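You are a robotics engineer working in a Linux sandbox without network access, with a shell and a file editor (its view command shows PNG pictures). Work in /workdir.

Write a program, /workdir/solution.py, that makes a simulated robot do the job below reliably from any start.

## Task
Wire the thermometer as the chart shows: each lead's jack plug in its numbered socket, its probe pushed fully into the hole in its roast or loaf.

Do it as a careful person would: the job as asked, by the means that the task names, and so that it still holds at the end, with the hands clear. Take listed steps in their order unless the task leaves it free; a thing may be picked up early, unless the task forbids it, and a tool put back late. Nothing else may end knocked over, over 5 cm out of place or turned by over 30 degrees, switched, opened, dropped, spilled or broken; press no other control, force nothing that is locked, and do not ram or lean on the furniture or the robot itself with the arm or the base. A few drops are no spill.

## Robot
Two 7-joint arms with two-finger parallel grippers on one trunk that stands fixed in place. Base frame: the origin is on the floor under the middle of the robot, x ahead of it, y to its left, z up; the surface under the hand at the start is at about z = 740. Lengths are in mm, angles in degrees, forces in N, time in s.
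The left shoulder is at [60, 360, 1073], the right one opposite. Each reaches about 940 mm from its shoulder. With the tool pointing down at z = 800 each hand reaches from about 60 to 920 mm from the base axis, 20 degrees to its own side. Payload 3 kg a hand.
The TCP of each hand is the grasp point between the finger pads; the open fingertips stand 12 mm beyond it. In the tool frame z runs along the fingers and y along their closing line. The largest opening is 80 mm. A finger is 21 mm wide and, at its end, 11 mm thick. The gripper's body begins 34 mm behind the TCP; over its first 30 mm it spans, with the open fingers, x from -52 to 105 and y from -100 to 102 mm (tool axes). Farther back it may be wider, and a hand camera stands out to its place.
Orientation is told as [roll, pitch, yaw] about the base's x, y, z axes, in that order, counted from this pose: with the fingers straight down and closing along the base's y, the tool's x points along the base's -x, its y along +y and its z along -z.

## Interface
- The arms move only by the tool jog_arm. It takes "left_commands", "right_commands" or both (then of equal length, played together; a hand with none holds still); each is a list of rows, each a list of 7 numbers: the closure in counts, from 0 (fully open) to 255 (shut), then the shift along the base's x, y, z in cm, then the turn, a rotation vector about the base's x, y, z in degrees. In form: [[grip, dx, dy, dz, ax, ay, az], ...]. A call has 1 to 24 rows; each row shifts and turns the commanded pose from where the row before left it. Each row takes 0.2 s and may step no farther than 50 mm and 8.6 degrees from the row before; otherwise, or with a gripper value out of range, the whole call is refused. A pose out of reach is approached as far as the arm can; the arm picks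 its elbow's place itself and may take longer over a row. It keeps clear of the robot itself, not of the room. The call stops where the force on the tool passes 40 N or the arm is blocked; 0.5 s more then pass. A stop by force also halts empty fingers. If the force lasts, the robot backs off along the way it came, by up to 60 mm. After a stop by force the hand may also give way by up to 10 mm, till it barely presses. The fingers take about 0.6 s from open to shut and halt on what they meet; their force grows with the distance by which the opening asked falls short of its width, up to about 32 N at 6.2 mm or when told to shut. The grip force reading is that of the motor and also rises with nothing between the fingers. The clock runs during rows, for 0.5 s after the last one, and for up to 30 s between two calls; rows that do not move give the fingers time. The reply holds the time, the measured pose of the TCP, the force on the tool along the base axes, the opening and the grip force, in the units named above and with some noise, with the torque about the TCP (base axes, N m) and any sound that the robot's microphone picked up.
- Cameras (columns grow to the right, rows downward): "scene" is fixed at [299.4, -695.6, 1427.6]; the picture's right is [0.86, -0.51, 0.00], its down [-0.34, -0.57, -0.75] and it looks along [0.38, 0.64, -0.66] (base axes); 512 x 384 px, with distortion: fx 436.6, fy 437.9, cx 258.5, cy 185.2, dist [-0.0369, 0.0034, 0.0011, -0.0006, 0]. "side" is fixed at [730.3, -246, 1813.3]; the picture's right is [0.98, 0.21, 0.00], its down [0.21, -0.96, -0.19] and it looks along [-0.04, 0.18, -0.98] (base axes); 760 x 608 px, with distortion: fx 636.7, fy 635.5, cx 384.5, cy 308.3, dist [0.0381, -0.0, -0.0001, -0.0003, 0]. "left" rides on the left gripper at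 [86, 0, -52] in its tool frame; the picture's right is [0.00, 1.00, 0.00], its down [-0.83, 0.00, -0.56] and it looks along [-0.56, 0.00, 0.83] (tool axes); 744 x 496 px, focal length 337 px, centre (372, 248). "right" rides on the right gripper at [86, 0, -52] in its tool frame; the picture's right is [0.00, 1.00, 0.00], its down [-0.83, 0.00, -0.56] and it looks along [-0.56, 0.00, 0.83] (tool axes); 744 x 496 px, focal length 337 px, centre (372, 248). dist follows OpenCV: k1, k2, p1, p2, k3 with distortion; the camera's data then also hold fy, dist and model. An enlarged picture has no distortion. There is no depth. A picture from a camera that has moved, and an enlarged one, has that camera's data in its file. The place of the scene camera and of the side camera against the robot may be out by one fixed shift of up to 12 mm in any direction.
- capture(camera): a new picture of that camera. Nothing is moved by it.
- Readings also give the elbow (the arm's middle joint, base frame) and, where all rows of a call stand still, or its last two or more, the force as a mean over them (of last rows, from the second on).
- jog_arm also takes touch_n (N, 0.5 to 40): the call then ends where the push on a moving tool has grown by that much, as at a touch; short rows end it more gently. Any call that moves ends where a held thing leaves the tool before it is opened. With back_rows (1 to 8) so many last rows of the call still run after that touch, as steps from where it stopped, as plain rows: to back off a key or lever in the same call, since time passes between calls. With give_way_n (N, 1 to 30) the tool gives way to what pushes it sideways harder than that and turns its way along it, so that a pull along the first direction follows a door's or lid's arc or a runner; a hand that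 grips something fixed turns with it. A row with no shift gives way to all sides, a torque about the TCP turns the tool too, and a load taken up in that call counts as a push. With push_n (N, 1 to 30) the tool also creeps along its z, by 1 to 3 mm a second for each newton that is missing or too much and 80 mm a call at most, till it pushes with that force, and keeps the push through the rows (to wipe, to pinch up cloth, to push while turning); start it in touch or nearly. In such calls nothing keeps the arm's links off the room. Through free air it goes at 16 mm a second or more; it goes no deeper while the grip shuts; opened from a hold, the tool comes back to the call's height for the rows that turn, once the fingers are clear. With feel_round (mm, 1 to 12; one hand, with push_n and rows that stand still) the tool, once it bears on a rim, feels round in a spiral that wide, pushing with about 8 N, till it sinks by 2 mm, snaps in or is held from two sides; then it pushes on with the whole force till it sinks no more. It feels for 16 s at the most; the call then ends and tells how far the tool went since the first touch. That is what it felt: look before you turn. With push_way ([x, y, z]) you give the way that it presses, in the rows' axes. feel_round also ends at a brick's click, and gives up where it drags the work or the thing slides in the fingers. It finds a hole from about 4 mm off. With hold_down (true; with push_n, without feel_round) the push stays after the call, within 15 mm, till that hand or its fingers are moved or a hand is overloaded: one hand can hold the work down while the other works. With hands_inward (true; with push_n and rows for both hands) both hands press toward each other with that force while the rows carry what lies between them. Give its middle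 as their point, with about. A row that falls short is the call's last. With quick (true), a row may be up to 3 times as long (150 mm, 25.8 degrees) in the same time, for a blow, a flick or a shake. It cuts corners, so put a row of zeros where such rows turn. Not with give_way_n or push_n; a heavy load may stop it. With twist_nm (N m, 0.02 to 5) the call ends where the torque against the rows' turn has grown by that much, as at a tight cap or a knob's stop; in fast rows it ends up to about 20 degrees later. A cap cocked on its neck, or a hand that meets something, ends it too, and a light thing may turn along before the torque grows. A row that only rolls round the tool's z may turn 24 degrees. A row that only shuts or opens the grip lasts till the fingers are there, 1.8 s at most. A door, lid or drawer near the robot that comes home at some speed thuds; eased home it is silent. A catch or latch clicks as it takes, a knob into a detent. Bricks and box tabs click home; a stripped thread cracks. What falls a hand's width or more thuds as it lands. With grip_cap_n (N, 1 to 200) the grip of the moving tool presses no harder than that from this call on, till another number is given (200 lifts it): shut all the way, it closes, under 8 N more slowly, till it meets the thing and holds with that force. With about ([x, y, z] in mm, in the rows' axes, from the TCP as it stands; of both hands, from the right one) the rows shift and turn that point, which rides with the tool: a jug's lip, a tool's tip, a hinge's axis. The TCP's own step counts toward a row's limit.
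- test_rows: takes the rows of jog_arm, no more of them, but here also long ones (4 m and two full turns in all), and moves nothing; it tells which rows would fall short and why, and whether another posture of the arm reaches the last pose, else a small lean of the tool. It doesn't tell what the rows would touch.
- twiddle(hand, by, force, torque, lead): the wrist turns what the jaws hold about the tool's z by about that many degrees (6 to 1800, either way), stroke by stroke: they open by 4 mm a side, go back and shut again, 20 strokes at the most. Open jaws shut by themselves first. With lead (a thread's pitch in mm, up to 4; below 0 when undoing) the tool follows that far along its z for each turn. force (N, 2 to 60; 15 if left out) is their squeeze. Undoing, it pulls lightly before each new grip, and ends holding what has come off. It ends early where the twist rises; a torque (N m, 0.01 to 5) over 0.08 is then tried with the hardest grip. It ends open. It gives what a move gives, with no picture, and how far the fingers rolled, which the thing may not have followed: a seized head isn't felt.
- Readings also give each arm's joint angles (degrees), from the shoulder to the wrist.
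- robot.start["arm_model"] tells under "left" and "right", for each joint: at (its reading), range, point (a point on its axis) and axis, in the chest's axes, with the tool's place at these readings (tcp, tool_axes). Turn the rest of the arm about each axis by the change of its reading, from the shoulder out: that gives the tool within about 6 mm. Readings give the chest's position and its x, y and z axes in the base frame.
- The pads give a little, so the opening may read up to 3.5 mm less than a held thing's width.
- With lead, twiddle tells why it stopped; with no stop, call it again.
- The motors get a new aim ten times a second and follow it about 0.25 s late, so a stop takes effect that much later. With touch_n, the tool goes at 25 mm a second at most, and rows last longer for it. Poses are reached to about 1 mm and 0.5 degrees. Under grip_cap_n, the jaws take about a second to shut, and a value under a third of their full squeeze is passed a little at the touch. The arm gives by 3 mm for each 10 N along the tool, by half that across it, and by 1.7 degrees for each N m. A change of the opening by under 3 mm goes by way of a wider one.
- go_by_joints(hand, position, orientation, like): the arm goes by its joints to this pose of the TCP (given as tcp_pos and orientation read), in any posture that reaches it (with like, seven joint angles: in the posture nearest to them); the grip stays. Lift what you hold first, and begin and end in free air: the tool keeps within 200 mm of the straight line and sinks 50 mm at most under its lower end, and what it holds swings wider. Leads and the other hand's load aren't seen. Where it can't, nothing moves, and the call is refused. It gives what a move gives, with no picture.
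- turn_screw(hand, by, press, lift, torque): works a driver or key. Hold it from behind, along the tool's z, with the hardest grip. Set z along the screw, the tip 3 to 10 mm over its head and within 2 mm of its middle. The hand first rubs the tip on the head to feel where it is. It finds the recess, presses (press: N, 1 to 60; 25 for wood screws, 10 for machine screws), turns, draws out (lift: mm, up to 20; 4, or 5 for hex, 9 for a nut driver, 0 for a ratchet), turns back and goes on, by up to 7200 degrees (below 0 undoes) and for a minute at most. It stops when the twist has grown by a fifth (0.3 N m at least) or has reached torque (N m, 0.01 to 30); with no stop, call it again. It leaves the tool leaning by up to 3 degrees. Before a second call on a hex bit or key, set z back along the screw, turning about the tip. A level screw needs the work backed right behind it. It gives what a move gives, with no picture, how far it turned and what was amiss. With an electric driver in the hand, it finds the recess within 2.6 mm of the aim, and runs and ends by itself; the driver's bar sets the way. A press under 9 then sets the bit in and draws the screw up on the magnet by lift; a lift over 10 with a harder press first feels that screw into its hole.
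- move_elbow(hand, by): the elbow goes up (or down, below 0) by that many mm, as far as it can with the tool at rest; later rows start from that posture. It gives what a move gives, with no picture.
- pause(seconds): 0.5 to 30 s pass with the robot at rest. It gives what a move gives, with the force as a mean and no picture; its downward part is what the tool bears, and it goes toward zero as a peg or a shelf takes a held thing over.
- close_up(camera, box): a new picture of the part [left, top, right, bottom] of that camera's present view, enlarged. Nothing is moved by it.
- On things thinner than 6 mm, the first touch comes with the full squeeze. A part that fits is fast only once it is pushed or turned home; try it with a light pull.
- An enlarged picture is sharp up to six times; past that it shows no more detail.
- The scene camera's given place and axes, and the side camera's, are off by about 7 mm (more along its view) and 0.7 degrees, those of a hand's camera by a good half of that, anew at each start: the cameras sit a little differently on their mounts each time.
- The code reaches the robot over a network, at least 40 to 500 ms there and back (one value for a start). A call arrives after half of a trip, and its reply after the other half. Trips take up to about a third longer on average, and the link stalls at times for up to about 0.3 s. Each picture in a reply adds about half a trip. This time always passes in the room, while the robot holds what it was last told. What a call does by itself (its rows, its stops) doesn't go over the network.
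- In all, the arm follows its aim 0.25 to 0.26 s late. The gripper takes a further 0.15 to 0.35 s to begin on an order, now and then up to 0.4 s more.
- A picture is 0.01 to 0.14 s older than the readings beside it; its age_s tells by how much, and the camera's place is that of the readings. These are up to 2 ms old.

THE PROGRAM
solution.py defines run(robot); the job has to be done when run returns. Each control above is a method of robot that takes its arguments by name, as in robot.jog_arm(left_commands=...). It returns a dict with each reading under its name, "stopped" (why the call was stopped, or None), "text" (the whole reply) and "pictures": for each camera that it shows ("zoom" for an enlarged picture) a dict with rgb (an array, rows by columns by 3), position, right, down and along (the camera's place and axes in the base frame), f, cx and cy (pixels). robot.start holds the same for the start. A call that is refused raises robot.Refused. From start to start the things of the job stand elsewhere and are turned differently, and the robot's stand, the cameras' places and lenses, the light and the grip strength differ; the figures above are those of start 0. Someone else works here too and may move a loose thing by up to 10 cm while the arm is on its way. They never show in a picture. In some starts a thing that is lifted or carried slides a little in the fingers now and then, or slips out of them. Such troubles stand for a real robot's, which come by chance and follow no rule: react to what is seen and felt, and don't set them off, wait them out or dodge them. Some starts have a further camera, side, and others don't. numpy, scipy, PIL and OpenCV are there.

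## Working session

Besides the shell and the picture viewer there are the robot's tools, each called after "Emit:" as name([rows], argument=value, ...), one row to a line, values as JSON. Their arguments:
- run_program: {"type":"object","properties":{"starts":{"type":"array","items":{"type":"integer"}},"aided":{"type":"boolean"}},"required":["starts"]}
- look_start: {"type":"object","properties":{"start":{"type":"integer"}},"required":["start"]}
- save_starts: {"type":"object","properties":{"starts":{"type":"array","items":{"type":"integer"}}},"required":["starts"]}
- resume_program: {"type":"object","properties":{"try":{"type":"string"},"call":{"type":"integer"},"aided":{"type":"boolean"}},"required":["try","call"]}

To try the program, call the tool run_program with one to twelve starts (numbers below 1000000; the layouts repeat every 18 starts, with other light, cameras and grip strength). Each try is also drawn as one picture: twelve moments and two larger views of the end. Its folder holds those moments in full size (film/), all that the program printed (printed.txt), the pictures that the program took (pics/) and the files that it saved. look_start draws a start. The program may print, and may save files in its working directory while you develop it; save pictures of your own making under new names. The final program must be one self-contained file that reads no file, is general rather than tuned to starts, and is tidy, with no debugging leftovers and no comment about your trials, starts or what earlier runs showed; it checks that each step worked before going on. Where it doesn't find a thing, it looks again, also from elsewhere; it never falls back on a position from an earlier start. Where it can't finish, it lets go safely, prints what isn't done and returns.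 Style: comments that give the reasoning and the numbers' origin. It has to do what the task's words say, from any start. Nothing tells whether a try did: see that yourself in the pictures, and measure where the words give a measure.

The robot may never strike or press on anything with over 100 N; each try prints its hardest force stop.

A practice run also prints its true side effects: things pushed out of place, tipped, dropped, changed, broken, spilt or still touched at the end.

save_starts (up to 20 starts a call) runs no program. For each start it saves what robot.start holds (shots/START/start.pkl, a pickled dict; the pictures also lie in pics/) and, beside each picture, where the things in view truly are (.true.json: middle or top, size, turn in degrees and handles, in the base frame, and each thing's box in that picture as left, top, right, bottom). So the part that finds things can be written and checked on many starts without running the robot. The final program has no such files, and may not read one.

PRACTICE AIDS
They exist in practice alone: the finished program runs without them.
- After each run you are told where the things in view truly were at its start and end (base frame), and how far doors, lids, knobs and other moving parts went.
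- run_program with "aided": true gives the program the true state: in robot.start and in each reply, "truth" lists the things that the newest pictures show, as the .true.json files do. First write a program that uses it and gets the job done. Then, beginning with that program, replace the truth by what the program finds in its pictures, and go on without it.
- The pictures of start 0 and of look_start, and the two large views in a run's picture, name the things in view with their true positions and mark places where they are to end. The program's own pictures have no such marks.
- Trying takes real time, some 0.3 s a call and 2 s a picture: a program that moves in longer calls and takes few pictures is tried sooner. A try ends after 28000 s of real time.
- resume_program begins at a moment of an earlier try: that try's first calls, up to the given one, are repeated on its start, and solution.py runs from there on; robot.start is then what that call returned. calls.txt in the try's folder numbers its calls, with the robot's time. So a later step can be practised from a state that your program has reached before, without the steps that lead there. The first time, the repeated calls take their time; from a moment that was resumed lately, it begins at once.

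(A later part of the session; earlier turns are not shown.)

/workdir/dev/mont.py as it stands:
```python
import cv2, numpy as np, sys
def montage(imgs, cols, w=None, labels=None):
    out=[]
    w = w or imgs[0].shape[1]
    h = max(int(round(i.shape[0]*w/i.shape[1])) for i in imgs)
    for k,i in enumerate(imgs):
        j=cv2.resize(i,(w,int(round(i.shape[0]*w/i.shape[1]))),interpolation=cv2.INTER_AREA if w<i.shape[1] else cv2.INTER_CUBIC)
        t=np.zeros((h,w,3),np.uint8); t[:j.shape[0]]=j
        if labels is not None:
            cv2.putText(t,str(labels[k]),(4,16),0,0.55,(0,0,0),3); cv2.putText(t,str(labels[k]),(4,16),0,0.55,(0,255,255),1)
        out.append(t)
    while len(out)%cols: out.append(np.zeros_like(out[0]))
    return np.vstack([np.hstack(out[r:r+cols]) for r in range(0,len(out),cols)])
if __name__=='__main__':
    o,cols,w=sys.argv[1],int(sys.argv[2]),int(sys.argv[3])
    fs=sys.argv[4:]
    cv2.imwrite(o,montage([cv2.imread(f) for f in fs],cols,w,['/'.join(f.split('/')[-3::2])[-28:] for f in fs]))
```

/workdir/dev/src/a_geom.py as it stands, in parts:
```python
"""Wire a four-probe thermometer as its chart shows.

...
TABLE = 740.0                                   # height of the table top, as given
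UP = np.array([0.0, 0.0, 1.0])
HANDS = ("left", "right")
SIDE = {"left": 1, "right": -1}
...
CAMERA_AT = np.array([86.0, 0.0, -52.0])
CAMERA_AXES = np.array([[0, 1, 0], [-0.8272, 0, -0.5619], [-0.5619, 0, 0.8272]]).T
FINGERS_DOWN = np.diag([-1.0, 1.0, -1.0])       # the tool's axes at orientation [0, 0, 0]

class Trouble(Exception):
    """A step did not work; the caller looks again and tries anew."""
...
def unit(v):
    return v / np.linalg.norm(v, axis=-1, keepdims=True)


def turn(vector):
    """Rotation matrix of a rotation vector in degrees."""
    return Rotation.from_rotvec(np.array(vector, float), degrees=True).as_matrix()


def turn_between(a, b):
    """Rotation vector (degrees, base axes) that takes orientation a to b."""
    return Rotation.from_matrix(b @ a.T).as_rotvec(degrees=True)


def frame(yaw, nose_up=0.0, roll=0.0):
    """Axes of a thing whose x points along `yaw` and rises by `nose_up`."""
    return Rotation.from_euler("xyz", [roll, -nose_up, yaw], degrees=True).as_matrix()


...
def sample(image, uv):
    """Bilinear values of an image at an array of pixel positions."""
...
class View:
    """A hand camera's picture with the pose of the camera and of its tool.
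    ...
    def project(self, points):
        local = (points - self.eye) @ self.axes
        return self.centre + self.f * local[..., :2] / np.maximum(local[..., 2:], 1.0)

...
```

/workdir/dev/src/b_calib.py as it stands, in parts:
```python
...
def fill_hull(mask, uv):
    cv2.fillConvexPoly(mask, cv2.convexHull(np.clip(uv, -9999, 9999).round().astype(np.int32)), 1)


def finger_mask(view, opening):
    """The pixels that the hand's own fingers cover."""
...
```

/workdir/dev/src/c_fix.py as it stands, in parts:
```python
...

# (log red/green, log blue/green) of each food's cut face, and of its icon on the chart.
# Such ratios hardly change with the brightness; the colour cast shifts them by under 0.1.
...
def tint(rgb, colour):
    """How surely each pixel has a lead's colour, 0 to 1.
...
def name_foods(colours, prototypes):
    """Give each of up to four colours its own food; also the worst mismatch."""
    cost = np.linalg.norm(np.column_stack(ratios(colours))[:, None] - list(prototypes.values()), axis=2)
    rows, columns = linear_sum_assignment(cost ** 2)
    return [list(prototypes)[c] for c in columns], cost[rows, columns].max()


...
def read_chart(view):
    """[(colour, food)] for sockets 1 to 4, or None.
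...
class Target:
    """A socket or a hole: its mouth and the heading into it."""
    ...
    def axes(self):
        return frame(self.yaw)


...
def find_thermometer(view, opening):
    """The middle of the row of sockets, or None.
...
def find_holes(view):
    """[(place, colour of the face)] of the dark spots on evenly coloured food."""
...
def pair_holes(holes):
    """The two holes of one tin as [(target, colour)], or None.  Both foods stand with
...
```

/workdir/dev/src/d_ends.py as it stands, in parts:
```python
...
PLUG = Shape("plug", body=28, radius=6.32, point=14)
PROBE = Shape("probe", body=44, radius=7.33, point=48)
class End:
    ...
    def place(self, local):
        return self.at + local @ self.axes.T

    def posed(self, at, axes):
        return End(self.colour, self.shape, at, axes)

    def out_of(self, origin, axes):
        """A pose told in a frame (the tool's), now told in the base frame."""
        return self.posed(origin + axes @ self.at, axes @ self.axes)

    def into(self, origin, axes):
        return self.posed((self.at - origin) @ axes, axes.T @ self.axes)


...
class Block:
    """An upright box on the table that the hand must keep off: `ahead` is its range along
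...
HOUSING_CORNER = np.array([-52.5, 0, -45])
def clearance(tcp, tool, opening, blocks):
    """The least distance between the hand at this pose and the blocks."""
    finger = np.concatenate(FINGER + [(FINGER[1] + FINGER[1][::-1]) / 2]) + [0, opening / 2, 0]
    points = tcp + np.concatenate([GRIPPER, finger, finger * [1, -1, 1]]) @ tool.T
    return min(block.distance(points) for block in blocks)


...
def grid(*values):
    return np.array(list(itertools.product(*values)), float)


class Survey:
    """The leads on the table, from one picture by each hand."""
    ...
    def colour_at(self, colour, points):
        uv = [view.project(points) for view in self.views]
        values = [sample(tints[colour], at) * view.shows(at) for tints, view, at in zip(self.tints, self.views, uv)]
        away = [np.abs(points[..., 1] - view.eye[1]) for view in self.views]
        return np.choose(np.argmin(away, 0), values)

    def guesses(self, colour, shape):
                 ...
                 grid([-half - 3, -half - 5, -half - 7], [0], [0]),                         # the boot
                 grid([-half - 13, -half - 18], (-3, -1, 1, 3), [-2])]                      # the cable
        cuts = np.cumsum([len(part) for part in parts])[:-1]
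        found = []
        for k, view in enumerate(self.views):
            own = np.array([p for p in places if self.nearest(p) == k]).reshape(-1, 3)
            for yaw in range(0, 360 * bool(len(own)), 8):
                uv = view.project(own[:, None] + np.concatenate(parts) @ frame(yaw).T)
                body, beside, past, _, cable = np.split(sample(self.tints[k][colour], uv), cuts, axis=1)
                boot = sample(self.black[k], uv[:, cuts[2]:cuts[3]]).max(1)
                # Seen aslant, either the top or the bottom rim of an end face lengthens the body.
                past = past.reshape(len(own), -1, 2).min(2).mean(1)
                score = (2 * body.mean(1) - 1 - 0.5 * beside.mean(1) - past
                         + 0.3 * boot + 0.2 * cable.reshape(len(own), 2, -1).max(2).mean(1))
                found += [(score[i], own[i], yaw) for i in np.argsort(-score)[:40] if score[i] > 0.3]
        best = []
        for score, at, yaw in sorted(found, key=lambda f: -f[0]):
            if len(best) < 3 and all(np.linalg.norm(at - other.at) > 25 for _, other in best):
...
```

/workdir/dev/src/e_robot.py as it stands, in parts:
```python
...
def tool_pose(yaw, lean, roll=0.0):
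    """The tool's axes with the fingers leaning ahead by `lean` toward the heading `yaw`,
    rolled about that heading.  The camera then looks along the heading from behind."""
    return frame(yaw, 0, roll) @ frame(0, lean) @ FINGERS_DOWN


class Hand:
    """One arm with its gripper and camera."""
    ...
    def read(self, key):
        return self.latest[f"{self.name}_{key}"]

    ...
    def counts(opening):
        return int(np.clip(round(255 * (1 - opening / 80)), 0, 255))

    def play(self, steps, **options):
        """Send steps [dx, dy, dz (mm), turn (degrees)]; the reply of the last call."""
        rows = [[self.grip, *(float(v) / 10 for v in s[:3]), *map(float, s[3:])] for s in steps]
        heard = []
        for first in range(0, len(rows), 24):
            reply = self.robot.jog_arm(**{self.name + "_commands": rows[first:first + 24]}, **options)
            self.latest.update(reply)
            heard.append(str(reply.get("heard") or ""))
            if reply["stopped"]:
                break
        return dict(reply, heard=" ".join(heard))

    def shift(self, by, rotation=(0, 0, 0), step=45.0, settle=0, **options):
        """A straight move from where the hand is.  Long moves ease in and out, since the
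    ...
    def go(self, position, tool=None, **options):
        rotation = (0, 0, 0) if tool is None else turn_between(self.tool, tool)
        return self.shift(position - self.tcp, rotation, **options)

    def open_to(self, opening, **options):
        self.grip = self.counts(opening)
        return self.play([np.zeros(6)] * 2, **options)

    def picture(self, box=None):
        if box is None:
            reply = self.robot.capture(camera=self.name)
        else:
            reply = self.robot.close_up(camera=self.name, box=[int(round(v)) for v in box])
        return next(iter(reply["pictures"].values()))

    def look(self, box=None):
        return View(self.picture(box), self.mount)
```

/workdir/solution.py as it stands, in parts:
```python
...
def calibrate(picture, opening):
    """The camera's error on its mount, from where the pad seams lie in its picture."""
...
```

```bash
cd /workdir && python3 - <<'E'
s=open('dev/src/d_ends.py').read()
s=s.replace("boot = sample(self.black[k], uv[:, cuts[2]:cuts[3]]).max(1)","boot = (sample(self.black[k], uv[:, cuts[2]:cuts[3]]) * (1 - boot)).max(1)").replace("body, beside, past, _, cable =","body, beside, past, boot, cable =")
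open('dev/src/d_ends.py','w').write(s)
s=open('dev/src/e_robot.py').read()
s+='''
    def look_at(self, point, width):
        """An enlarged picture, `width` pixels of the whole one wide, about a point."""
        local = ((point - self.tcp) @ self.tool - CAMERA_AT - self.mount[:3]) @ CAMERA_AXES
        size = np.array([width, width * PICTURE[1] / PICTURE[0]])
        corner = np.clip(PICTURE / 2 + FOCAL * local[:2] / local[2] - size / 2, 0, PICTURE - size)
        return self.look([*corner, *(corner + size)])

    def aim_camera(self, eye, lean):
        tool = tool_pose(0, lean)
        self.go(np.array(eye, float) - tool @ CAMERA_AT, tool, settle=1)

    def force(self):
        """The force on the tool, as a mean over rows that stand still."""
        self.play([np.zeros(6)] * 4)
        return np.array(self.read("mean force"), float)

    def reaches(self, poses):
        """Whether the arm can go through these poses from where it is."""
        path = [(self.tcp, self.tool)] + poses
        rows = [[self.grip, *map(float, (b - a) / 10), *map(float, turn_between(ra, rb))]
                for (a, ra), (b, rb) in zip(path, path[1:])]
        try:
            reply = self.robot.test_rows(**{self.name + "_commands": rows})
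        except self.robot.Refused:
            return False
        return f"{self.name} hand would fall short" not in reply
'''
s=s.replace('''            if reply["stopped"]:
                break
''','''            if "left the tool" in (reply["stopped"] or ""):
                raise Trouble("it slipped out of the fingers")
            if reply["stopped"]:
                break
''')
open('dev/src/e_robot.py','w').write(s)
s=open('dev/src/a_geom.py').read()
s=s.replace("FINGERS_DOWN = np.diag","PICTURE, FOCAL = np.array([744.0, 496.0]), 337.0\nFINGERS_DOWN = np.diag",1)
open('dev/src/a_geom.py','w').write(s)
E
cat > dev/src/f_skills.py <<'E'


# -------------------------------------------------------------------------- taking an end

# How an end is held: from above and behind, the fingers leaning toward the point so that
# the camera sees along it.  `lean`: as far as the camera stays off the table (plug), or
# less, so that the needle shows beyond the handle (probe).  `back`: the TCP's place behind
# the body's middle, which leaves the housing short of the face that the end goes into.
# `held`: the opening read with it in the grip (the pads give by about 1.5 mm).
GRIPS = {PLUG: dict(lean=22, back=10, held=(9.3, 12.2)), PROBE: dict(lean=16, back=12, held=(11.3, 14.2))}
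FINGERTIPS_DOWN = TABLE + 15    # the TCP's height when the leaning fingertips meet the table
CARRY = TABLE + 75              # above the seated ends (55), low enough to drag the lead little
ABOVE_ALL = TABLE + 160         # the fingertips clear the thermometer (128)


def open_for(shape):
    """3.5 mm of play on each side: more would only gather the cables that lie beside it."""
    return 2 * shape.radius + 6.5


def grasp_pose(end):
    """The TCP and the tool's axes for a lying end, fingertips on the table."""
    grip = GRIPS[end.shape]
    tcp = end.at - frame(end.yaw)[:, 0] * grip["back"]
    return np.r_[tcp[:2], FINGERTIPS_DOWN], tool_pose(end.yaw, grip["lean"])


def lower(hand, position, tool=None, touch=6):
    """A guarded move near things, where nothing is expected in the way."""
    if hand.go(position, tool, step=5, settle=2, touch_n=touch)["stopped"]:
        raise Trouble("the hand met something on its way")


def touch_down(hand, depth):
    """Down till the hand bears on something, at most `depth`; the height reached."""
    hand.shift(-UP * depth, step=1.2, touch_n=3)
    return hand.tcp[2]


def pick(hand, end, cable_near):
    """Take a lying end and lift it; its pose in the tool frame."""
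    shape = end.shape
    hand.grip = hand.counts(open_for(shape))
    tcp, tool = grasp_pose(end)
    hand.go(np.r_[tcp[:2], ABOVE_ALL], tool)
    lower(hand, tcp + UP * 45)

    # Close in on it by its own picture: it may have been moved, and the arm is only good to 2 mm.
    for height, reach, spread in ((14, 14, (5, 6, 1.5, 6, 4)),) + ((14, 4, (2, 3, 1.5, 3, 3)),) * 4:
        view = hand.look_at(end.at, 330)
        end, quality = fit_end(view, end, spread, reach, finger_mask(view, hand.opening))
        if quality < 0.4:
            raise Trouble("it is not where it was seen")
        tcp, tool = grasp_pose(end)
        off, twist = tcp + UP * height - view.tcp, turn_between(view.tool, tool)
        ahead, left, up = off @ frame(end.yaw)
        if abs(ahead) < 2 and abs(left) < 1.2 and abs(up) < 5 and abs(twist[2]) < 3:
            break
        if hand.shift(off, twist, step=5, settle=2, touch_n=6)["stopped"]:
            raise Trouble("the hand met something above it")

    # A fingertip may come to rest on a cable (3.8 mm) and still grip well.  On the bare table
    # it is lifted to about that height beside a cable, so that it closes over it, not round it.
    above = touch_down(hand, height + 5) - FINGERTIPS_DOWN
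    if above > 6.5:
        raise Trouble("a finger landed on something")
    if above < 1.5:
        hand.shift(UP * ((2.5 if cable_near else 1) - above))
    held = end.into(hand.tcp, hand.tool)
    hand.open_to(0)
    low, high = GRIPS[shape]["held"]
    if not low < hand.opening < high:
        raise Trouble(f"the fingers closed to {hand.opening:.1f} mm")
    hand.shift(UP * (CARRY - hand.tcp[2]), step=12)
    # Closing has centred it between the pads and turned it along them.
    way = unit(held.way * [1, 0, 1])
    return see_held(hand, held.posed(held.at * [1, 0, 1], along_pads(way)))[0]


def along_pads(way):
    """Axes in the tool frame with x along `way` and y along the closing line."""
    up = unit(np.cross(way, [0, 1, 0]))
    return np.column_stack([way, np.cross(up, way), up])


def see_held(hand, held):
    """The held end's pose in the tool frame, measured anew, and the picture."""
    if hand.opening < GRIPS[held.shape]["held"][0] - 2:
        raise Trouble("it is no longer in the fingers")
    view = hand.look_at(held.out_of(hand.tcp, hand.tool).place(np.array([8.0, 0, 0])), 300)
    hidden = finger_mask(view, hand.opening)
    best, quality = None, 0
    # It may have slid along the pads or tipped between them since it was last seen.
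    for slide, tip in ((0, 0), (0, 9), (0, -9), (6, 0), (-6, 0), (0, 20), (0, -20), (6, 12), (6, -12)):
        guess = held.posed(held.at + held.way * slide, turn([0, tip, 0]) @ held.axes).out_of(view.tcp, view.tool)
        fitted, score = fit_end(view, guess, (4, 1.5, 3, 2, 8), 4, hidden)
        if score > quality:
            best, quality = fitted, score
        if quality > 0.7:
            break
    if quality < 0.45:
        raise Trouble("it can't be made out in the fingers")
    return best.into(view.tcp, view.tool), view


def rake(hand, start, distance):
    """Draw what lies under the shut fingertips toward the robot."""
    hand.grip = hand.counts(1.5)
    hand.go(np.r_[start[:2], ABOVE_ALL], RAKE_TOOL)
    lower(hand, start + UP * 16)
    if touch_down(hand, 21) > FINGERTIPS_DOWN + 14:
        raise Trouble("the fingers landed on something")
    hand.shift([-distance, 0, 0], step=4, push_n=2, push_way=[0, 0, -1])
    hand.shift([4, 0, 30], step=15)


RAKE_TOOL = tool_pose(0, 23)    # leaning so, the housing stands only 31 mm ahead of the TCP


# -------------------------------------------------------------------------- putting it in

def holding_pose(held, target, gap, roll):
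    """The TCP and tool axes that put the held end in line, its point `gap` short of the mouth."""
    tool = frame(target.yaw, 0, roll) @ along_pads(held.way).T
    return target.at - target.axes[:, 0] * gap - tool @ held.tip, tool


def housing_room(held, pivot=0.0):
    """How far the body's front stands ahead of the housing, after the hand has turned by
    `pivot` degrees about the pads."""
    centre = pad_centre(held)
    corner = centre + turn([0, -pivot, 0]) @ (HOUSING_CORNER - centre)
    return (held.at - corner) @ held.way + held.shape.body / 2


def pad_centre(held):
    """The point of the held end's axis that lies midway between the pads' edges."""
    return held.at - held.way * held.at[0] / held.way[0]


class Insertion:
    """Brings a held end into its socket or hole, watching both in one picture: whatever is
    wrong with the camera's pose then shifts them alike."""

    def __init__(self, hand, held, target, roll, offsets):
        self.hand, self.held, self.target, self.roll, self.offsets = hand, held, target, roll, offsets
        self.way = target.axes[:, 0]

    def measure(self, reach):
        """The mouth as seen from the point (ahead, left, up), and the turn still to make."""
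        hand = self.hand
        self.held, view = see_held(hand, self.held)
        end = self.held.out_of(view.tcp, view.tool)
        hidden = finger_mask(view, hand.opening)
        fill_hull(hidden, view.project(end.place(end.shape.corners)))
        if end.shape is PLUG:
            hidden |= sum(tint(view.rgb, colour) for colour in COLOURS) > 0.8     # cables, seated plugs
            circles = (self.offsets, RING_RADIUS, True)
        else:
            needle = grid((0, end.shape.body / 2 + end.shape.point + 1), (-1.8, 1.8), (-1.8, 1.8))
            fill_hull(hidden, view.project(end.place(needle)))
            circles = ([0], HOLE_RADIUS, False)
        seen, quality = fit_circles(view, self.target, *circles, (1.0, 5, 5, 0.1), reach, hidden)
        if quality < 0.5:
            raise TargetLost(f"its {'socket' if end.shape is PLUG else 'hole'} is not where it was seen")
        self.target = seen
        tool = holding_pose(self.held, seen, 0, self.roll)[1]
        return (seen.at - end.tip) @ seen.axes, turn_between(view.tool, tool)

    def line_up(self, gap, within, reach=3, aside=0.0):
        """Set the point `gap` before the mouth (and `aside` to its left); the gap reached."""
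        for _ in range(7):
            off, twist = self.measure(reach)
            off -= [gap, -aside, 0]
            twisted = np.linalg.norm(twist) > 1.5
            if np.hypot(*off[1:]) < within and abs(off[0]) < 2 and not twisted:
                break
            off[0] *= abs(off[0]) > 1
            lever = self.hand.tool @ self.held.tip
            twist *= twisted
            self.hand.shift(self.target.axes @ off + lever - turn(twist) @ lever, twist,
                            step=2, settle=2, touch_n=4)
        return gap + off[0]

    def depth(self):
        return self.hand.tcp @ self.way

    def feel(self, distance):
        """Creep ahead till something is touched.  The stop comes 0.25 s late and the arm
        gives 1 mm for 2.3 N: at 3.5 mm a second the push stays under the 7 N that would
        slide the thermometer."""
        return self.hand.shift(self.way * distance, step=0.7, touch_n=2.5)

    def push_home(self, travel, stride):
        """Push on till the snap is heard, for `travel` at most.  Between strides the hand
        gives way to side loads, which would add friction and slide the work."""
        hand, start, rest = self.hand, self.depth(), self.rest
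        while self.depth() - start < travel:
            steps = [np.r_[self.way * stride / 4, 0, 0, 0]] * 4 + [np.zeros(6)] * 4
            reply = hand.play(steps)
            if "snap" in reply["heard"]:
                hand.shift(self.way * 0.8, settle=1)
                return
            load = np.array(hand.read("mean force")) - rest
            if reply["stopped"] or load @ self.way < -14:
                break
            side = load - self.way * (load @ self.way)
            if np.linalg.norm(side) > 1.5:
                hand.shift(np.clip(side / 3, -1, 1))
        raise Trouble("it did not snap home")

    def plug_in(self):
        hand = self.hand
        self.line_up(12, 2, reach=10)
        self.rest = hand.force()
        # The pin hides behind the body and depth shows poorly from behind, so the face is
        # felt first, on the ring beside the mouth.
        gap = self.line_up(6, 1.5, aside=4.5)
        if not self.feel(gap + 7)["stopped"]:
            raise TargetLost("the thermometer's face was not met")
        face = self.depth()
        for _ in range(5):
            hand.shift(self.way * (face - 3 - self.depth()), settle=1)
            self.settle_at(face)
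            self.line_up(3, 0.6)
            self.feel(face + 9 - self.depth())
            if self.depth() > face + 2.5:
                break
        else:
            raise Trouble("the pin did not find the socket")

        # The housing would meet the face before the plug is home.  With the pin holding the
        # plug in line, the grip is eased and the hand tips back about the pads.
        pivot = next(p for p in range(0, 40, 2) if housing_room(self.held, p) > 6)
        entered = self.depth() - face
        if pivot:
            hand.play([np.zeros(6)] * 4, grip_cap_n=2)
            about = hand.tool @ pad_centre(self.held)
            hand.play([np.r_[0, 0, 0, -hand.tool[:, 1]]] * pivot + [np.zeros(6)] * 2, about=about.tolist())
            hand.play([np.zeros(6)] * 4, grip_cap_n=200)
        self.push_home(PLUG.point - entered + 9, 2)

    def settle_at(self, face):
        """Take the felt face over into the target, so that seen and felt depth agree."""
        tip = self.hand.tcp + self.hand.tool @ self.held.tip + self.way * (face - self.depth())
        self.target = Target(self.target.at + self.way * ((tip - self.target.at) @ self.way), self.target.yaw)

    def probe_in(self):
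        hand = self.hand
        self.line_up(18, 2, reach=12)
        self.rest = hand.force()
        for _ in range(4):
            gap = self.line_up(7, 0.8)
            face = self.depth() + gap
            # The needle slides in with about 1 N; beside the hole it meets the face at once.
            if not hand.shift(self.way * (gap + 14), step=1.0, touch_n=3)["stopped"] or self.depth() > face + 8:
                break
            hand.shift(self.way * (face - 10 - self.depth()), step=4, settle=1)
        else:
            raise Trouble("the needle did not find the hole")
        # The food may slide up to 20 mm, till it meets the back of its tin.
        self.push_home(face + PROBE.point + 26 - self.depth(), 5)


class TargetLost(Trouble):
    """A socket or hole has to be looked for anew."""
E
cat > dev/src/g_plan.py <<'E'


# ------------------------------------------------------------------------------- the job

class Wiring:
    """Looks at the table, takes the end that is easiest to get, seats it, and looks again."""

    def __init__(self, robot):
        self.robot = robot
        latest = dict(robot.start)
        self.hands = {name: Hand(robot, name, latest) for name in HANDS}
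        self.middle = 0.0           # y of the thermometer
        self.chart = self.sockets = None
        self.holes, self.tins = {}, {}
        self.seated = {}            # (colour, shape): the end as it was left
        self.failures = {(colour, shape): 0 for colour in COLOURS for shape in (PLUG, PROBE)}

    # ---- looking

    def park(self, hand):
        """Up and aside, where the open hand's camera sees its half of the table from above."""
        hand.grip = 0
        hand.aim_camera([570, self.middle + 280 * SIDE[hand.name], TABLE + 330], -12)

    def calibrate_cameras(self):
        for hand in self.hands.values():
            for _ in range(3):
                if hand.opening < 79:
                    hand.open_to(80)
                hand.mount, quality = calibrate(hand.picture([130, 200, 614, 496]), hand.opening)
                if quality > 0.6:
                    break
                self.park(hand)
            else:
                raise Trouble(f"the {hand.name} camera does not show its fingers")

    def search(self, hand, eyes, lean, find, what):
        """Look from one place after another till `find` makes something of the picture."""
        for eye in eyes:
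            hand.aim_camera(eye, lean)
            found = find()
            if found is not None:
                return found
        raise Trouble(f"{what} was not found")

    def locate_sockets(self):
        hand = self.hands["left" if self.middle > -40 else "right"]
        for shifts in ((0, 120, -120, 240, -240), (0, 20, -20)):    # find it, then face it squarely
            self.sockets = self.search(hand, [(540, self.middle + y, TABLE + 190) for y in shifts], 15,
                                       lambda: find_thermometer(hand.look(), 80), "the thermometer")
            squarely = abs(self.sockets.at[1] - self.middle) < 60
            self.middle = self.sockets.at[1]
            if squarely:
                break
        return hand

    def locate_holes(self):
        pairs = []
        for name, hand in self.hands.items():
            side = SIDE[name]       # a tin stands on each side of the thermometer
            eyes = [(x, self.middle + side * y, TABLE + z)
                    for x, y, z in ((540, 265, 190), (560, 230, 160), (560, 330, 170), (600, 280, 220), (480, 280, 190))]

            def find():
                return pair_holes([hole for hole in find_holes(hand.look())
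                                   if (hole[0][1] - self.middle) * side > 90])

            pairs += self.search(hand, eyes, 15, find, f"the food on the {name}")
            self.park(hand)
        names, _ = name_foods([colour for _, colour in pairs], FOOD_FACES)
        self.holes = {name: hole for name, (hole, _) in zip(names, pairs)}
        self.tins = [Target((a.at + b.at) / 2, a.yaw) for (a, _), (b, _) in (pairs[:2], pairs[2:])]

    def look_round(self):
        self.calibrate_cameras()
        for hand in self.hands.values():
            self.park(hand)
        hand = self.locate_sockets()
        eyes = [(x, self.middle + y, TABLE + z) for x, y, z in ((600, 0, 440), (640, 70, 400), (620, -70, 470))]
        boxes = itertools.cycle(([120, 0, 624, 336], None))
        self.chart = self.search(hand, [eye for eye in eyes for _ in range(2)], 32,
                                 lambda: read_chart(hand.look(next(boxes))), "the chart")
        self.park(hand)
        self.locate_holes()

    def socket_number(self, colour):
        return [c for c, _ in self.chart].index(colour)

    def target(self, colour, shape):
        if shape is PROBE:
            return self.holes[dict(self.chart)[colour]]
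        offset = SOCKET_OFFSETS[self.socket_number(colour)]
        return Target(self.sockets.at + self.sockets.axes[:, 1] * offset, self.sockets.yaw)

    def blocks(self, but=None):
        """What stands up from the table.  The sizes were measured in the pictures."""
        blocks = [Block("thermometer", self.sockets, (0, 100), 85, TABLE + 128)]
        blocks += [Block(name, hole, (0, 175), 55, TABLE + 105) for name, hole in self.holes.items()]
        blocks += [Block("tin", tin, (-17, 190), 145, TABLE + 18) for tin in self.tins]
        blocks += [Block("end", Target(end.at, end.yaw), (-end.shape.body / 2 - 16, end.shape.body / 2),
                         end.shape.radius, end.at[2] + end.shape.radius) for end in self.seated.values()]
        return [block for block in blocks if block.name != but]

    def survey(self):
        """The table and the loose ends on it."""
        views = [hand.look() for hand in self.hands.values()]
        survey = Survey(views, self.blocks())
        loose = []
        for colour in COLOURS:
            shapes = [shape for shape in (PLUG, PROBE) if (colour, shape) not in self.seated]
            loose += survey.find(colour, shapes) if shapes else []
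        return survey, loose

    # ---- choosing

    @staticmethod
    def clutter(end, survey, loose):
        """What lies in the way of gripping an end: the shares of the fingertips' landing
        places that cables cover, of the end itself that they cross, and whether another
        end lies under a fingertip."""
        r, half, level = end.shape.radius, end.shape.body / 2, frame(end.yaw)
        base = np.r_[end.at[:2], TABLE + 2]
        along = np.arange(-9, 13.0) - GRIPS[end.shape]["back"] + 3
        across = np.arange(r + 1.5, r + 18)
        landing = base + grid(along, np.r_[across, -across], [0]) @ level.T
        over = end.at + grid(np.arange(-half - 25, half + end.shape.point), (-1, 1), [0]) @ level.T
        cables = np.max([survey.colour_at(colour, landing) for colour in COLOURS if colour != end.colour], 0)
        crossing = np.max([survey.colour_at(colour, over) for colour in COLOURS if colour != end.colour], 0)
        blocked = False
        for other in loose:
            if (other.colour, other.shape) != (end.colour, end.shape):
                x, y, _ = ((landing - other.at) @ frame(other.yaw)).T
                length = other.shape.body / 2
                blocked |= ((np.abs(x) < length + 2) & (np.abs(y) < other.shape.radius - 1)).any()
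                blocked |= ((x > 0) & (x < length + other.shape.point) & (np.abs(y) < 1)).any()
        return cables.mean(), crossing.mean(), blocked

    def rake_plan(self, end):
        """Where to land behind an end that lies too near the tins for the hand's wide body,
        and how far to draw it; None if it can be gripped where it is."""
        blocks = self.blocks()
        tcp, tool = grasp_pose(end)
        need = next((d for d in range(0, 200, 4) if clearance(tcp - [d, 0, 0], tool, 20, blocks) > 4), 200)
        if need == 0:
            return None
        # The fingertips' rear edge is 9 mm behind the TCP at the height of a body.
        spots = [end.at + [end.shape.radius + 11, 0, 0],
                 end.at - end.way * (end.shape.body / 2 + 16) + [12, 0, 0],
                 end.at - end.way * (end.shape.body / 2 + 16) + [7, 0, 0]]
        spots = [np.r_[spot[:2], FINGERTIPS_DOWN] for spot in spots]
        start = max(spots, key=lambda spot: min(clearance(spot, RAKE_TOOL, 0, blocks), 3))
        return start, start[0] - end.at[0] - 12 + need + 12

    def choose(self, survey, loose):
        """The next end to take, its rake plan, and whether a cable lies beside it."""
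        options = []
        for end in loose:
            if end.shape is PROBE and (end.colour, PLUG) not in self.seated:
                continue        # the task names the plug first
            cables, crossing, blocked = self.clutter(end, survey, loose)
            plan = self.rake_plan(end)
            # Plugs lie where the seated leads' loops will fall, so they go first; likewise
            # the probes for the inner foods, whose loops stay clear of the outer probes.
            outward = abs(self.target(end.colour, end.shape).at[1] - self.middle)
            cost = (outward / 200 + 6 * cables + 25 * crossing + 10 * blocked + 2.5 * (plan is not None)
                    + 2 * self.failures[end.colour, end.shape])
            options.append((cost, end, plan, cables > 0.01))
        return min(options, key=lambda option: option[0])[1:] if options else None

    def hands_for(self, y):
        return [self.hands[name] for name in (HANDS if y > self.middle else HANDS[::-1])]

    def rolls(self, held, target):
        """Rolls about the end's axis, best first: the hand's wide body has to pass the
        neighbours that stand farther forward than the target."""
        own = "thermometer" if held.shape is PLUG else dict(self.chart)[held.colour]
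        blocks = self.blocks(but=own)

        def room(roll):
            poses = [holding_pose(held, target, gap, roll) for gap in (10, -held.shape.point - 3)]
            return min(clearance(tcp, tool, 20, blocks) for tcp, tool in poses)

        rolls = sorted(range(-30, 31, 10), key=abs)
        rooms = {roll: room(roll) for roll in rolls}
        return sorted((roll for roll in rolls if rooms[roll] > min(1, max(rooms.values()) - 1)),
                      key=lambda roll: -min(rooms[roll], 7))

    def carry_path(self, start, held, target, roll):
        """Poses from above the place of picking to before the target.  The hand turns only
        where its body (radius 112) is clear of all that stands."""
        front = min([self.sockets.at[0] - 8] + [hole.at[0] - 10 for hole in self.holes.values()])
        tcp, tool = holding_pose(held, target, 30, roll)
        back = np.r_[min(start[0][0], front - 120), start[0][1], CARRY]
        before = tcp - target.axes[:, 0] * max(0, tcp[0] - (front - 120))
        return [(back, start[1]), (np.r_[before[:2], CARRY], tool), (tcp + UP * 8, tool)]

    # ---- doing

    def seat(self, end, cable_near):
        target = self.target(end.colour, end.shape)
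        tcp, tool = grasp_pose(end)
        expected = end.posed(end.at, frame(end.yaw)).into(tcp, tool)
        approach = [(np.r_[tcp[:2], ABOVE_ALL], tool), (tcp, tool)]
        for hand, roll in itertools.product(self.hands_for(end.at[1]), self.rolls(expected, target)):
            home = holding_pose(expected, target, -end.shape.point - 8, roll)
            if hand.reaches(approach + self.carry_path((tcp, tool), expected, target, roll) + [home]):
                break
        else:
            raise Trouble("no hand reaches both it and its place")
        self.busy = hand
        held = pick(hand, end, cable_near)
        for position, orientation in self.carry_path((hand.tcp, hand.tool), held, target, roll):
            if hand.go(position, orientation, step=20)["stopped"]:
                raise Trouble("the hand met something while carrying")
        offsets = SOCKET_OFFSETS - SOCKET_OFFSETS[self.socket_number(end.colour)]
        insertion = Insertion(hand, held, target, roll, offsets)
        if end.shape is PLUG:
            insertion.plug_in()
        else:
            insertion.probe_in()
        mouth = insertion.target
        self.seated[end.colour, end.shape] = end.posed(mouth.at - mouth.axes[:, 0] * end.shape.body / 2, mouth.axes)
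        hand.open_to(open_for(end.shape) + 2)
        hand.shift(UP * 40 - mouth.axes[:, 0] * 20, step=15)

    def withdraw(self, hand):
        if hand.grip > hand.counts(15):
            hand.open_to(20)
        hand.shift([-10, 0, max(0, ABOVE_ALL - hand.tcp[2])], step=25)
        self.park(hand)

    def work(self):
        self.look_round()
        for _ in range(30):
            if len(self.seated) == 8:
                return
            survey, loose = self.survey()
            choice = self.choose(survey, loose)
            if choice is None:
                raise Trouble("an end is not to be seen")
            end, plan, cable_near = choice
            self.busy = None
            try:
                if plan:
                    self.busy = self.hands_for(end.at[1])[0]
                    rake(self.busy, *plan)
                else:
                    self.seat(end, cable_near)
            except Trouble as trouble:
                print(f"{end}: {trouble}")
                self.failures[end.colour, end.shape] += 1
            if self.busy:
                self.withdraw(self.busy)


def run(robot):
    job = Wiring(robot)
    try:
        job.work()
    except Trouble as trouble:
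        print("Stopped:", trouble)
    missing = [f"{colour} {shape.name}" for colour, shape in job.failures if (colour, shape) not in job.seated]
    print("Not done: " + ", ".join(missing) if missing else "All four leads are wired.")
E
cat > dev/dbg.py <<'E'


# ================= development harness (not part of the final file) =================
import pickle as _pk, traceback as _tb, sys as _sys
np.set_printoptions(precision=1, suppress=True, linewidth=200)
_LOG=[]; _PICS=[]; _TRUTH={}; _N=[0]; _STATE={}
def _log(*a): _LOG.append(f"[{_N[0]}] "+" ".join(str(x) for x in a))
def _caller(k=2):
    names=[f.name for f in _tb.extract_stack()[:-k] if f.name not in('<module>','run','_run','work','w','<lambda>','_run_code','run_path','_run_module_code','_run_module_as_main')]
    return ">".join(names[-4:])
class _Proxy:
    def __init__(s,r): s._r=r; s.start=r.start; s.Refused=r.Refused
    def __getattr__(s,n):
        f=getattr(s._r,n)
        def w(**k):
            r=f(**k); _N[0]+=1
            for t in r.get('truth') or []: _TRUTH[t['name']]=t
            if n=='jog_arm':
                h='left' if 'left_commands' in k else 'right'; rows=np.array(k[h+'_commands']); o={a:(np.round(b,1).tolist()) for a,b in k.items() if 'commands' not in a}
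                key=_STATE.get('key'); t=_TRUTH.get(key) if 'truth' in r else None
                _log(_caller(),h[0],len(rows),'g',int(rows[0,0]),rows[:,1:4].sum(0)*10,rows[:,4:].sum(0).round(),o or '','->',r[h+'_tcp_pos'],r[h+'_orientation'],'F',r.get(h+'_mean force') or r[h+'_wrist_force'],'w',r[h+'_gripper_width'],(r['stopped'] or '')[:60],r.get('heard') or '',
                     *[f"{a}: {b}"[:150] for a,b in r.items() if 'reach' in a],*(['T',t['centre'],t['tilt']] if t else []))
            if n=='test_rows': _log('test',[(a[:5],b[:120]) for a,b in r.items() if 'short' in a])
            return r
        return w
def _keep(view,tag):
    for p in _PICS[-3:]:
        if p['view'] is view: return p
    _PICS.append(dict(view=view,n=_N[0],tag=tag,lines=[])); return _PICS[-1]
_View=View.__init__
def _vi(s,picture,mount):
    _View(s,picture,mount); _keep(s,_caller(2)); 
View.__init__=_vi
_fe=fit_end
def fit_end(view,end,spread,reach,hidden):
    e,q=_fe(view,end,spread,reach,hidden); p=_keep(view,'')
    for c in (e.shape.corners,e.shape.boot): p['lines'].append(cv2.convexHull(view.project(e.place(c)).astype(np.float32))[:,0])
    p['lines'].append(view.project(e.tip)+np.array([[-2,0],[0,2],[2,0],[0,-2]]))
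    p.setdefault('fits',[]).append((end.colour,end.shape.name,end.at,end.axes,spread,reach,q))
    t=_TRUTH.get(e.colour+(' jack plug' if e.shape is PLUG else ' probe')); h=e.into(view.tcp,view.tool)
    if 'find' not in _caller(1): _log('  fit',e,e.at,'yaw %.1f up %.1f q %.2f'%(e.yaw,e.nose_up,q),'tool',h.at,'lean %.1f'%np.degrees(np.arcsin(h.way[2])),*(['err',(e.at+e.way*(3 if e.shape is PLUG else 20)-t['centre'])@frame(e.yaw),t['tilt']] if t else []))
    return e,q
_fc=fit_circles
def fit_circles(view,target,offsets,radius,*a):
    t,q=_fc(view,target,offsets,radius,*a); p=_keep(view,''); an=np.linspace(0,6.283,24)
    for o in offsets: p['lines'].append(view.project(t.at+np.c_[0*an,o+radius*np.cos(an),radius*np.sin(an)]@t.axes.T))
    _log('  circ',t.at,'yaw %.1f q %.2f'%(t.yaw,q)); return t,q
def _wrap(cls,name,f):
    g=getattr(cls,name)
    def w(s,*a,**k):
        r=g(s,*a,**k); f(s,r,*a); return r
    setattr(cls,name,w)
def _chosen(s,r,survey,loose):
    _log('LOOSE',*[f"{e} {e.at[:2].round()} {e.yaw:.0f} {np.round(s.clutter(e,survey,loose),2).tolist()};" for e in loose])
    if r: _STATE['key']=r[0].colour+(' jack plug' if r[0].shape is PLUG else ' probe'); _log('CHOOSE',*r)
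_wrap(Wiring,'choose',_chosen)
_wrap(Insertion,'measure',lambda s,r,*a:_log('  off',r[0],'twist',r[1]))
_wrap(Wiring,'look_round',lambda s,r:_log('CHART',s.chart,[(h.mount) for h in s.hands.values()],{n:(h.at,round(h.yaw,1)) for n,h in s.holes.items()}))
_print=print
def print(*a): _log('PRINT',*a); _print(f"[{_N[0]}]",*a)
_run=run
def run(robot):
    try: _run(_Proxy(robot))
    finally:
        open('log.txt','w').write("\n".join(_LOG)+"\n")
        for p in _PICS:
            v=p.pop('view'); p['jpg']=cv2.imencode('.jpg',v.rgb[:,:,::-1],[cv2.IMWRITE_JPEG_QUALITY,95])[1]; p['cam']={k:x for k,x in v.__dict__.items() if k!='rgb'}
        _pk.dump(_PICS,open('pics.pkl','wb'))
E
cat > dev/show.py <<'E'
"""show.py RUN 'calls' [cols] [width]: pictures taken at these call numbers (a-b ranges) with overlays"""
import pickle,sys,cv2,glob,numpy as np
sys.path.insert(0,'/workdir/dev')
from mont import montage
ims=[];lab=[]
args=sys.argv[1:]; cols=3; w=620
if args[-1].startswith('c'): cols=int(args.pop()[1:]); w=min(744,1860//cols)
for run,sel in zip(args[::2],args[1::2]):
    P=pickle.load(open(sorted(glob.glob(f'/workdir/runs/*{run}'))[-1]+'/pics.pkl','rb'))
    if sel.startswith('@'): pick=[p for p in P if sel[1:] in p['tag']]
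    else:
        R=[tuple(map(int,(s.split('-')*2)[:2])) for s in sel.split(',')]; pick=[p for p in P if any(a<=p['n']<=b for a,b in R)]
    for p in pick:
        im=cv2.imdecode(p['jpg'],1)
        for l in p['lines']: cv2.polylines(im,[(np.array(l)*16).astype(np.int32)],True,(255,255,0),1,cv2.LINE_AA,4)
        ims.append(im); lab.append(f"{run} {p['n']} {p['tag'][-40:]}")
cv2.imwrite('/workdir/view/a.png',montage(ims[:30],cols,w,lab)); print(len(ims))
E
cat > dev/build.sh <<'E'
#!/bin/sh
cd /workdir; cat dev/src/*.py > solution.py; [ "$1" = final ] || cat dev/dbg.py >> solution.py; python3 -m py_compile solution.py && wc -l solution.py
E
chmod +x dev/build.sh; dev/build.sh
```

```text
1369 solution.py
```

Emit:
run_program(starts=[3], aided=true)

```text
start 3: the program ran to its end; ended at 1155 s after 624 calls; force stops 1, the hardest at 40 N; side effects: none; picture: runs/022_start3/film.png
truly, at the start (base frame, mm): blue probe lead middle [646.0, -23.0, 742.0]; blue jack plug middle [640.0, 248.0, 746.0], turned -177.0 degrees; blue probe middle [654.0, -319.0, 747.0], turned 1.0 degrees; yellow probe lead middle [595.0, 62.0, 742.0]; yellow jack plug middle [583.0, -209.0, 746.0], turned 179.0 degrees; yellow probe middle [610.0, 358.0, 747.0], turned -4.0 degrees; green probe lead middle [689.0, 56.0, 742.0]; green jack plug middle [680.0, -215.0, 746.0], turned 180.0 degrees; green probe middle [699.0, 352.0, 747.0], turned -3.0 degrees; red probe lead middle [563.0, -19.0, 742.0]; red jack plug middle [577.0, 251.0, 746.0], turned 179.0 degrees; red probe middle [548.0, -315.0, 747.0], turned -4.0 degrees; bread loaf middle [842.0, 208.0, 794.0], turned -86.0 degrees; beef roast middle [826.0, 348.0, 786.0], turned -86.0 degrees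; grey thermometer middle [813.0, 10.0, 804.0], turned -90.0 degrees; pork roast middle [856.0, -191.0, 782.0], turned -91.0 degrees
truly, at the end (base frame, mm): blue probe lead middle [597.0, -63.0, 744.0]; blue jack plug middle [691.0, 61.0, 747.0], turned -123.0 degrees; blue probe middle [648.0, -329.0, 748.0], turned 178.0 degrees; yellow probe lead middle [608.0, 99.0, 760.0]; yellow jack plug middle [751.0, 29.0, 788.0], turned -118.0 degrees; yellow probe middle [759.0, 205.0, 785.0], turned -79.0 degrees; green probe lead middle [618.0, 141.0, 751.0]; green jack plug middle [751.0, -9.0, 788.0], turned 91.0 degrees; green probe middle [669.0, 344.0, 748.0], turned -87.0 degrees; red probe lead middle [583.0, -71.0, 744.0]; red jack plug middle [743.0, -41.0, 747.0], turned -137.0 degrees; red probe middle [552.0, -327.0, 748.0], turned -175.0 degrees; beef roast middle [826.0, 348.0, 786.0], turned -86.0 degrees; bread loaf middle [848.0, 209.0, 794.0], turned -87.0 degrees; meat loaf middle [857.0, -331.0, 780.0], turned -91.0 degrees; pork roast middle [856.0, -191.0, 782.0], turned -91.0 degrees
[107] red plug: its socket is not where it was seen
[252] blue plug: its socket is not where it was seen
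[285] green probe: its hole is not where it was seen
[305] green probe: its hole is not where it was seen
[312] red plug: the hand met something on its way
[354] blue plug: its socket is not where it was seen
[382] blue plug: its socket is not where it was seen
[402] green probe: its hole is not where it was seen
[409] red plug: the hand met something on its way
[430] blue plug: its socket is not where it was seen
[451] green probe: its hole is not where it was seen
[458] red plug: the hand met something on its way
[479] blue plug: its socket is not where it was seen
[499] green probe: its hole is not where it was seen
[506] red plug: the hand met something on its way
[526] green probe: its hole is not where it was seen
[533] red plug: the hand met something on its way
[577] blue plug: its socket is not where it was seen
[600] blue plug: its socket is not where it was seen
[621] green probe: its hole is not where it was seen
[624] Not done: blue plug, blue probe, green probe, red plug, red probe
```

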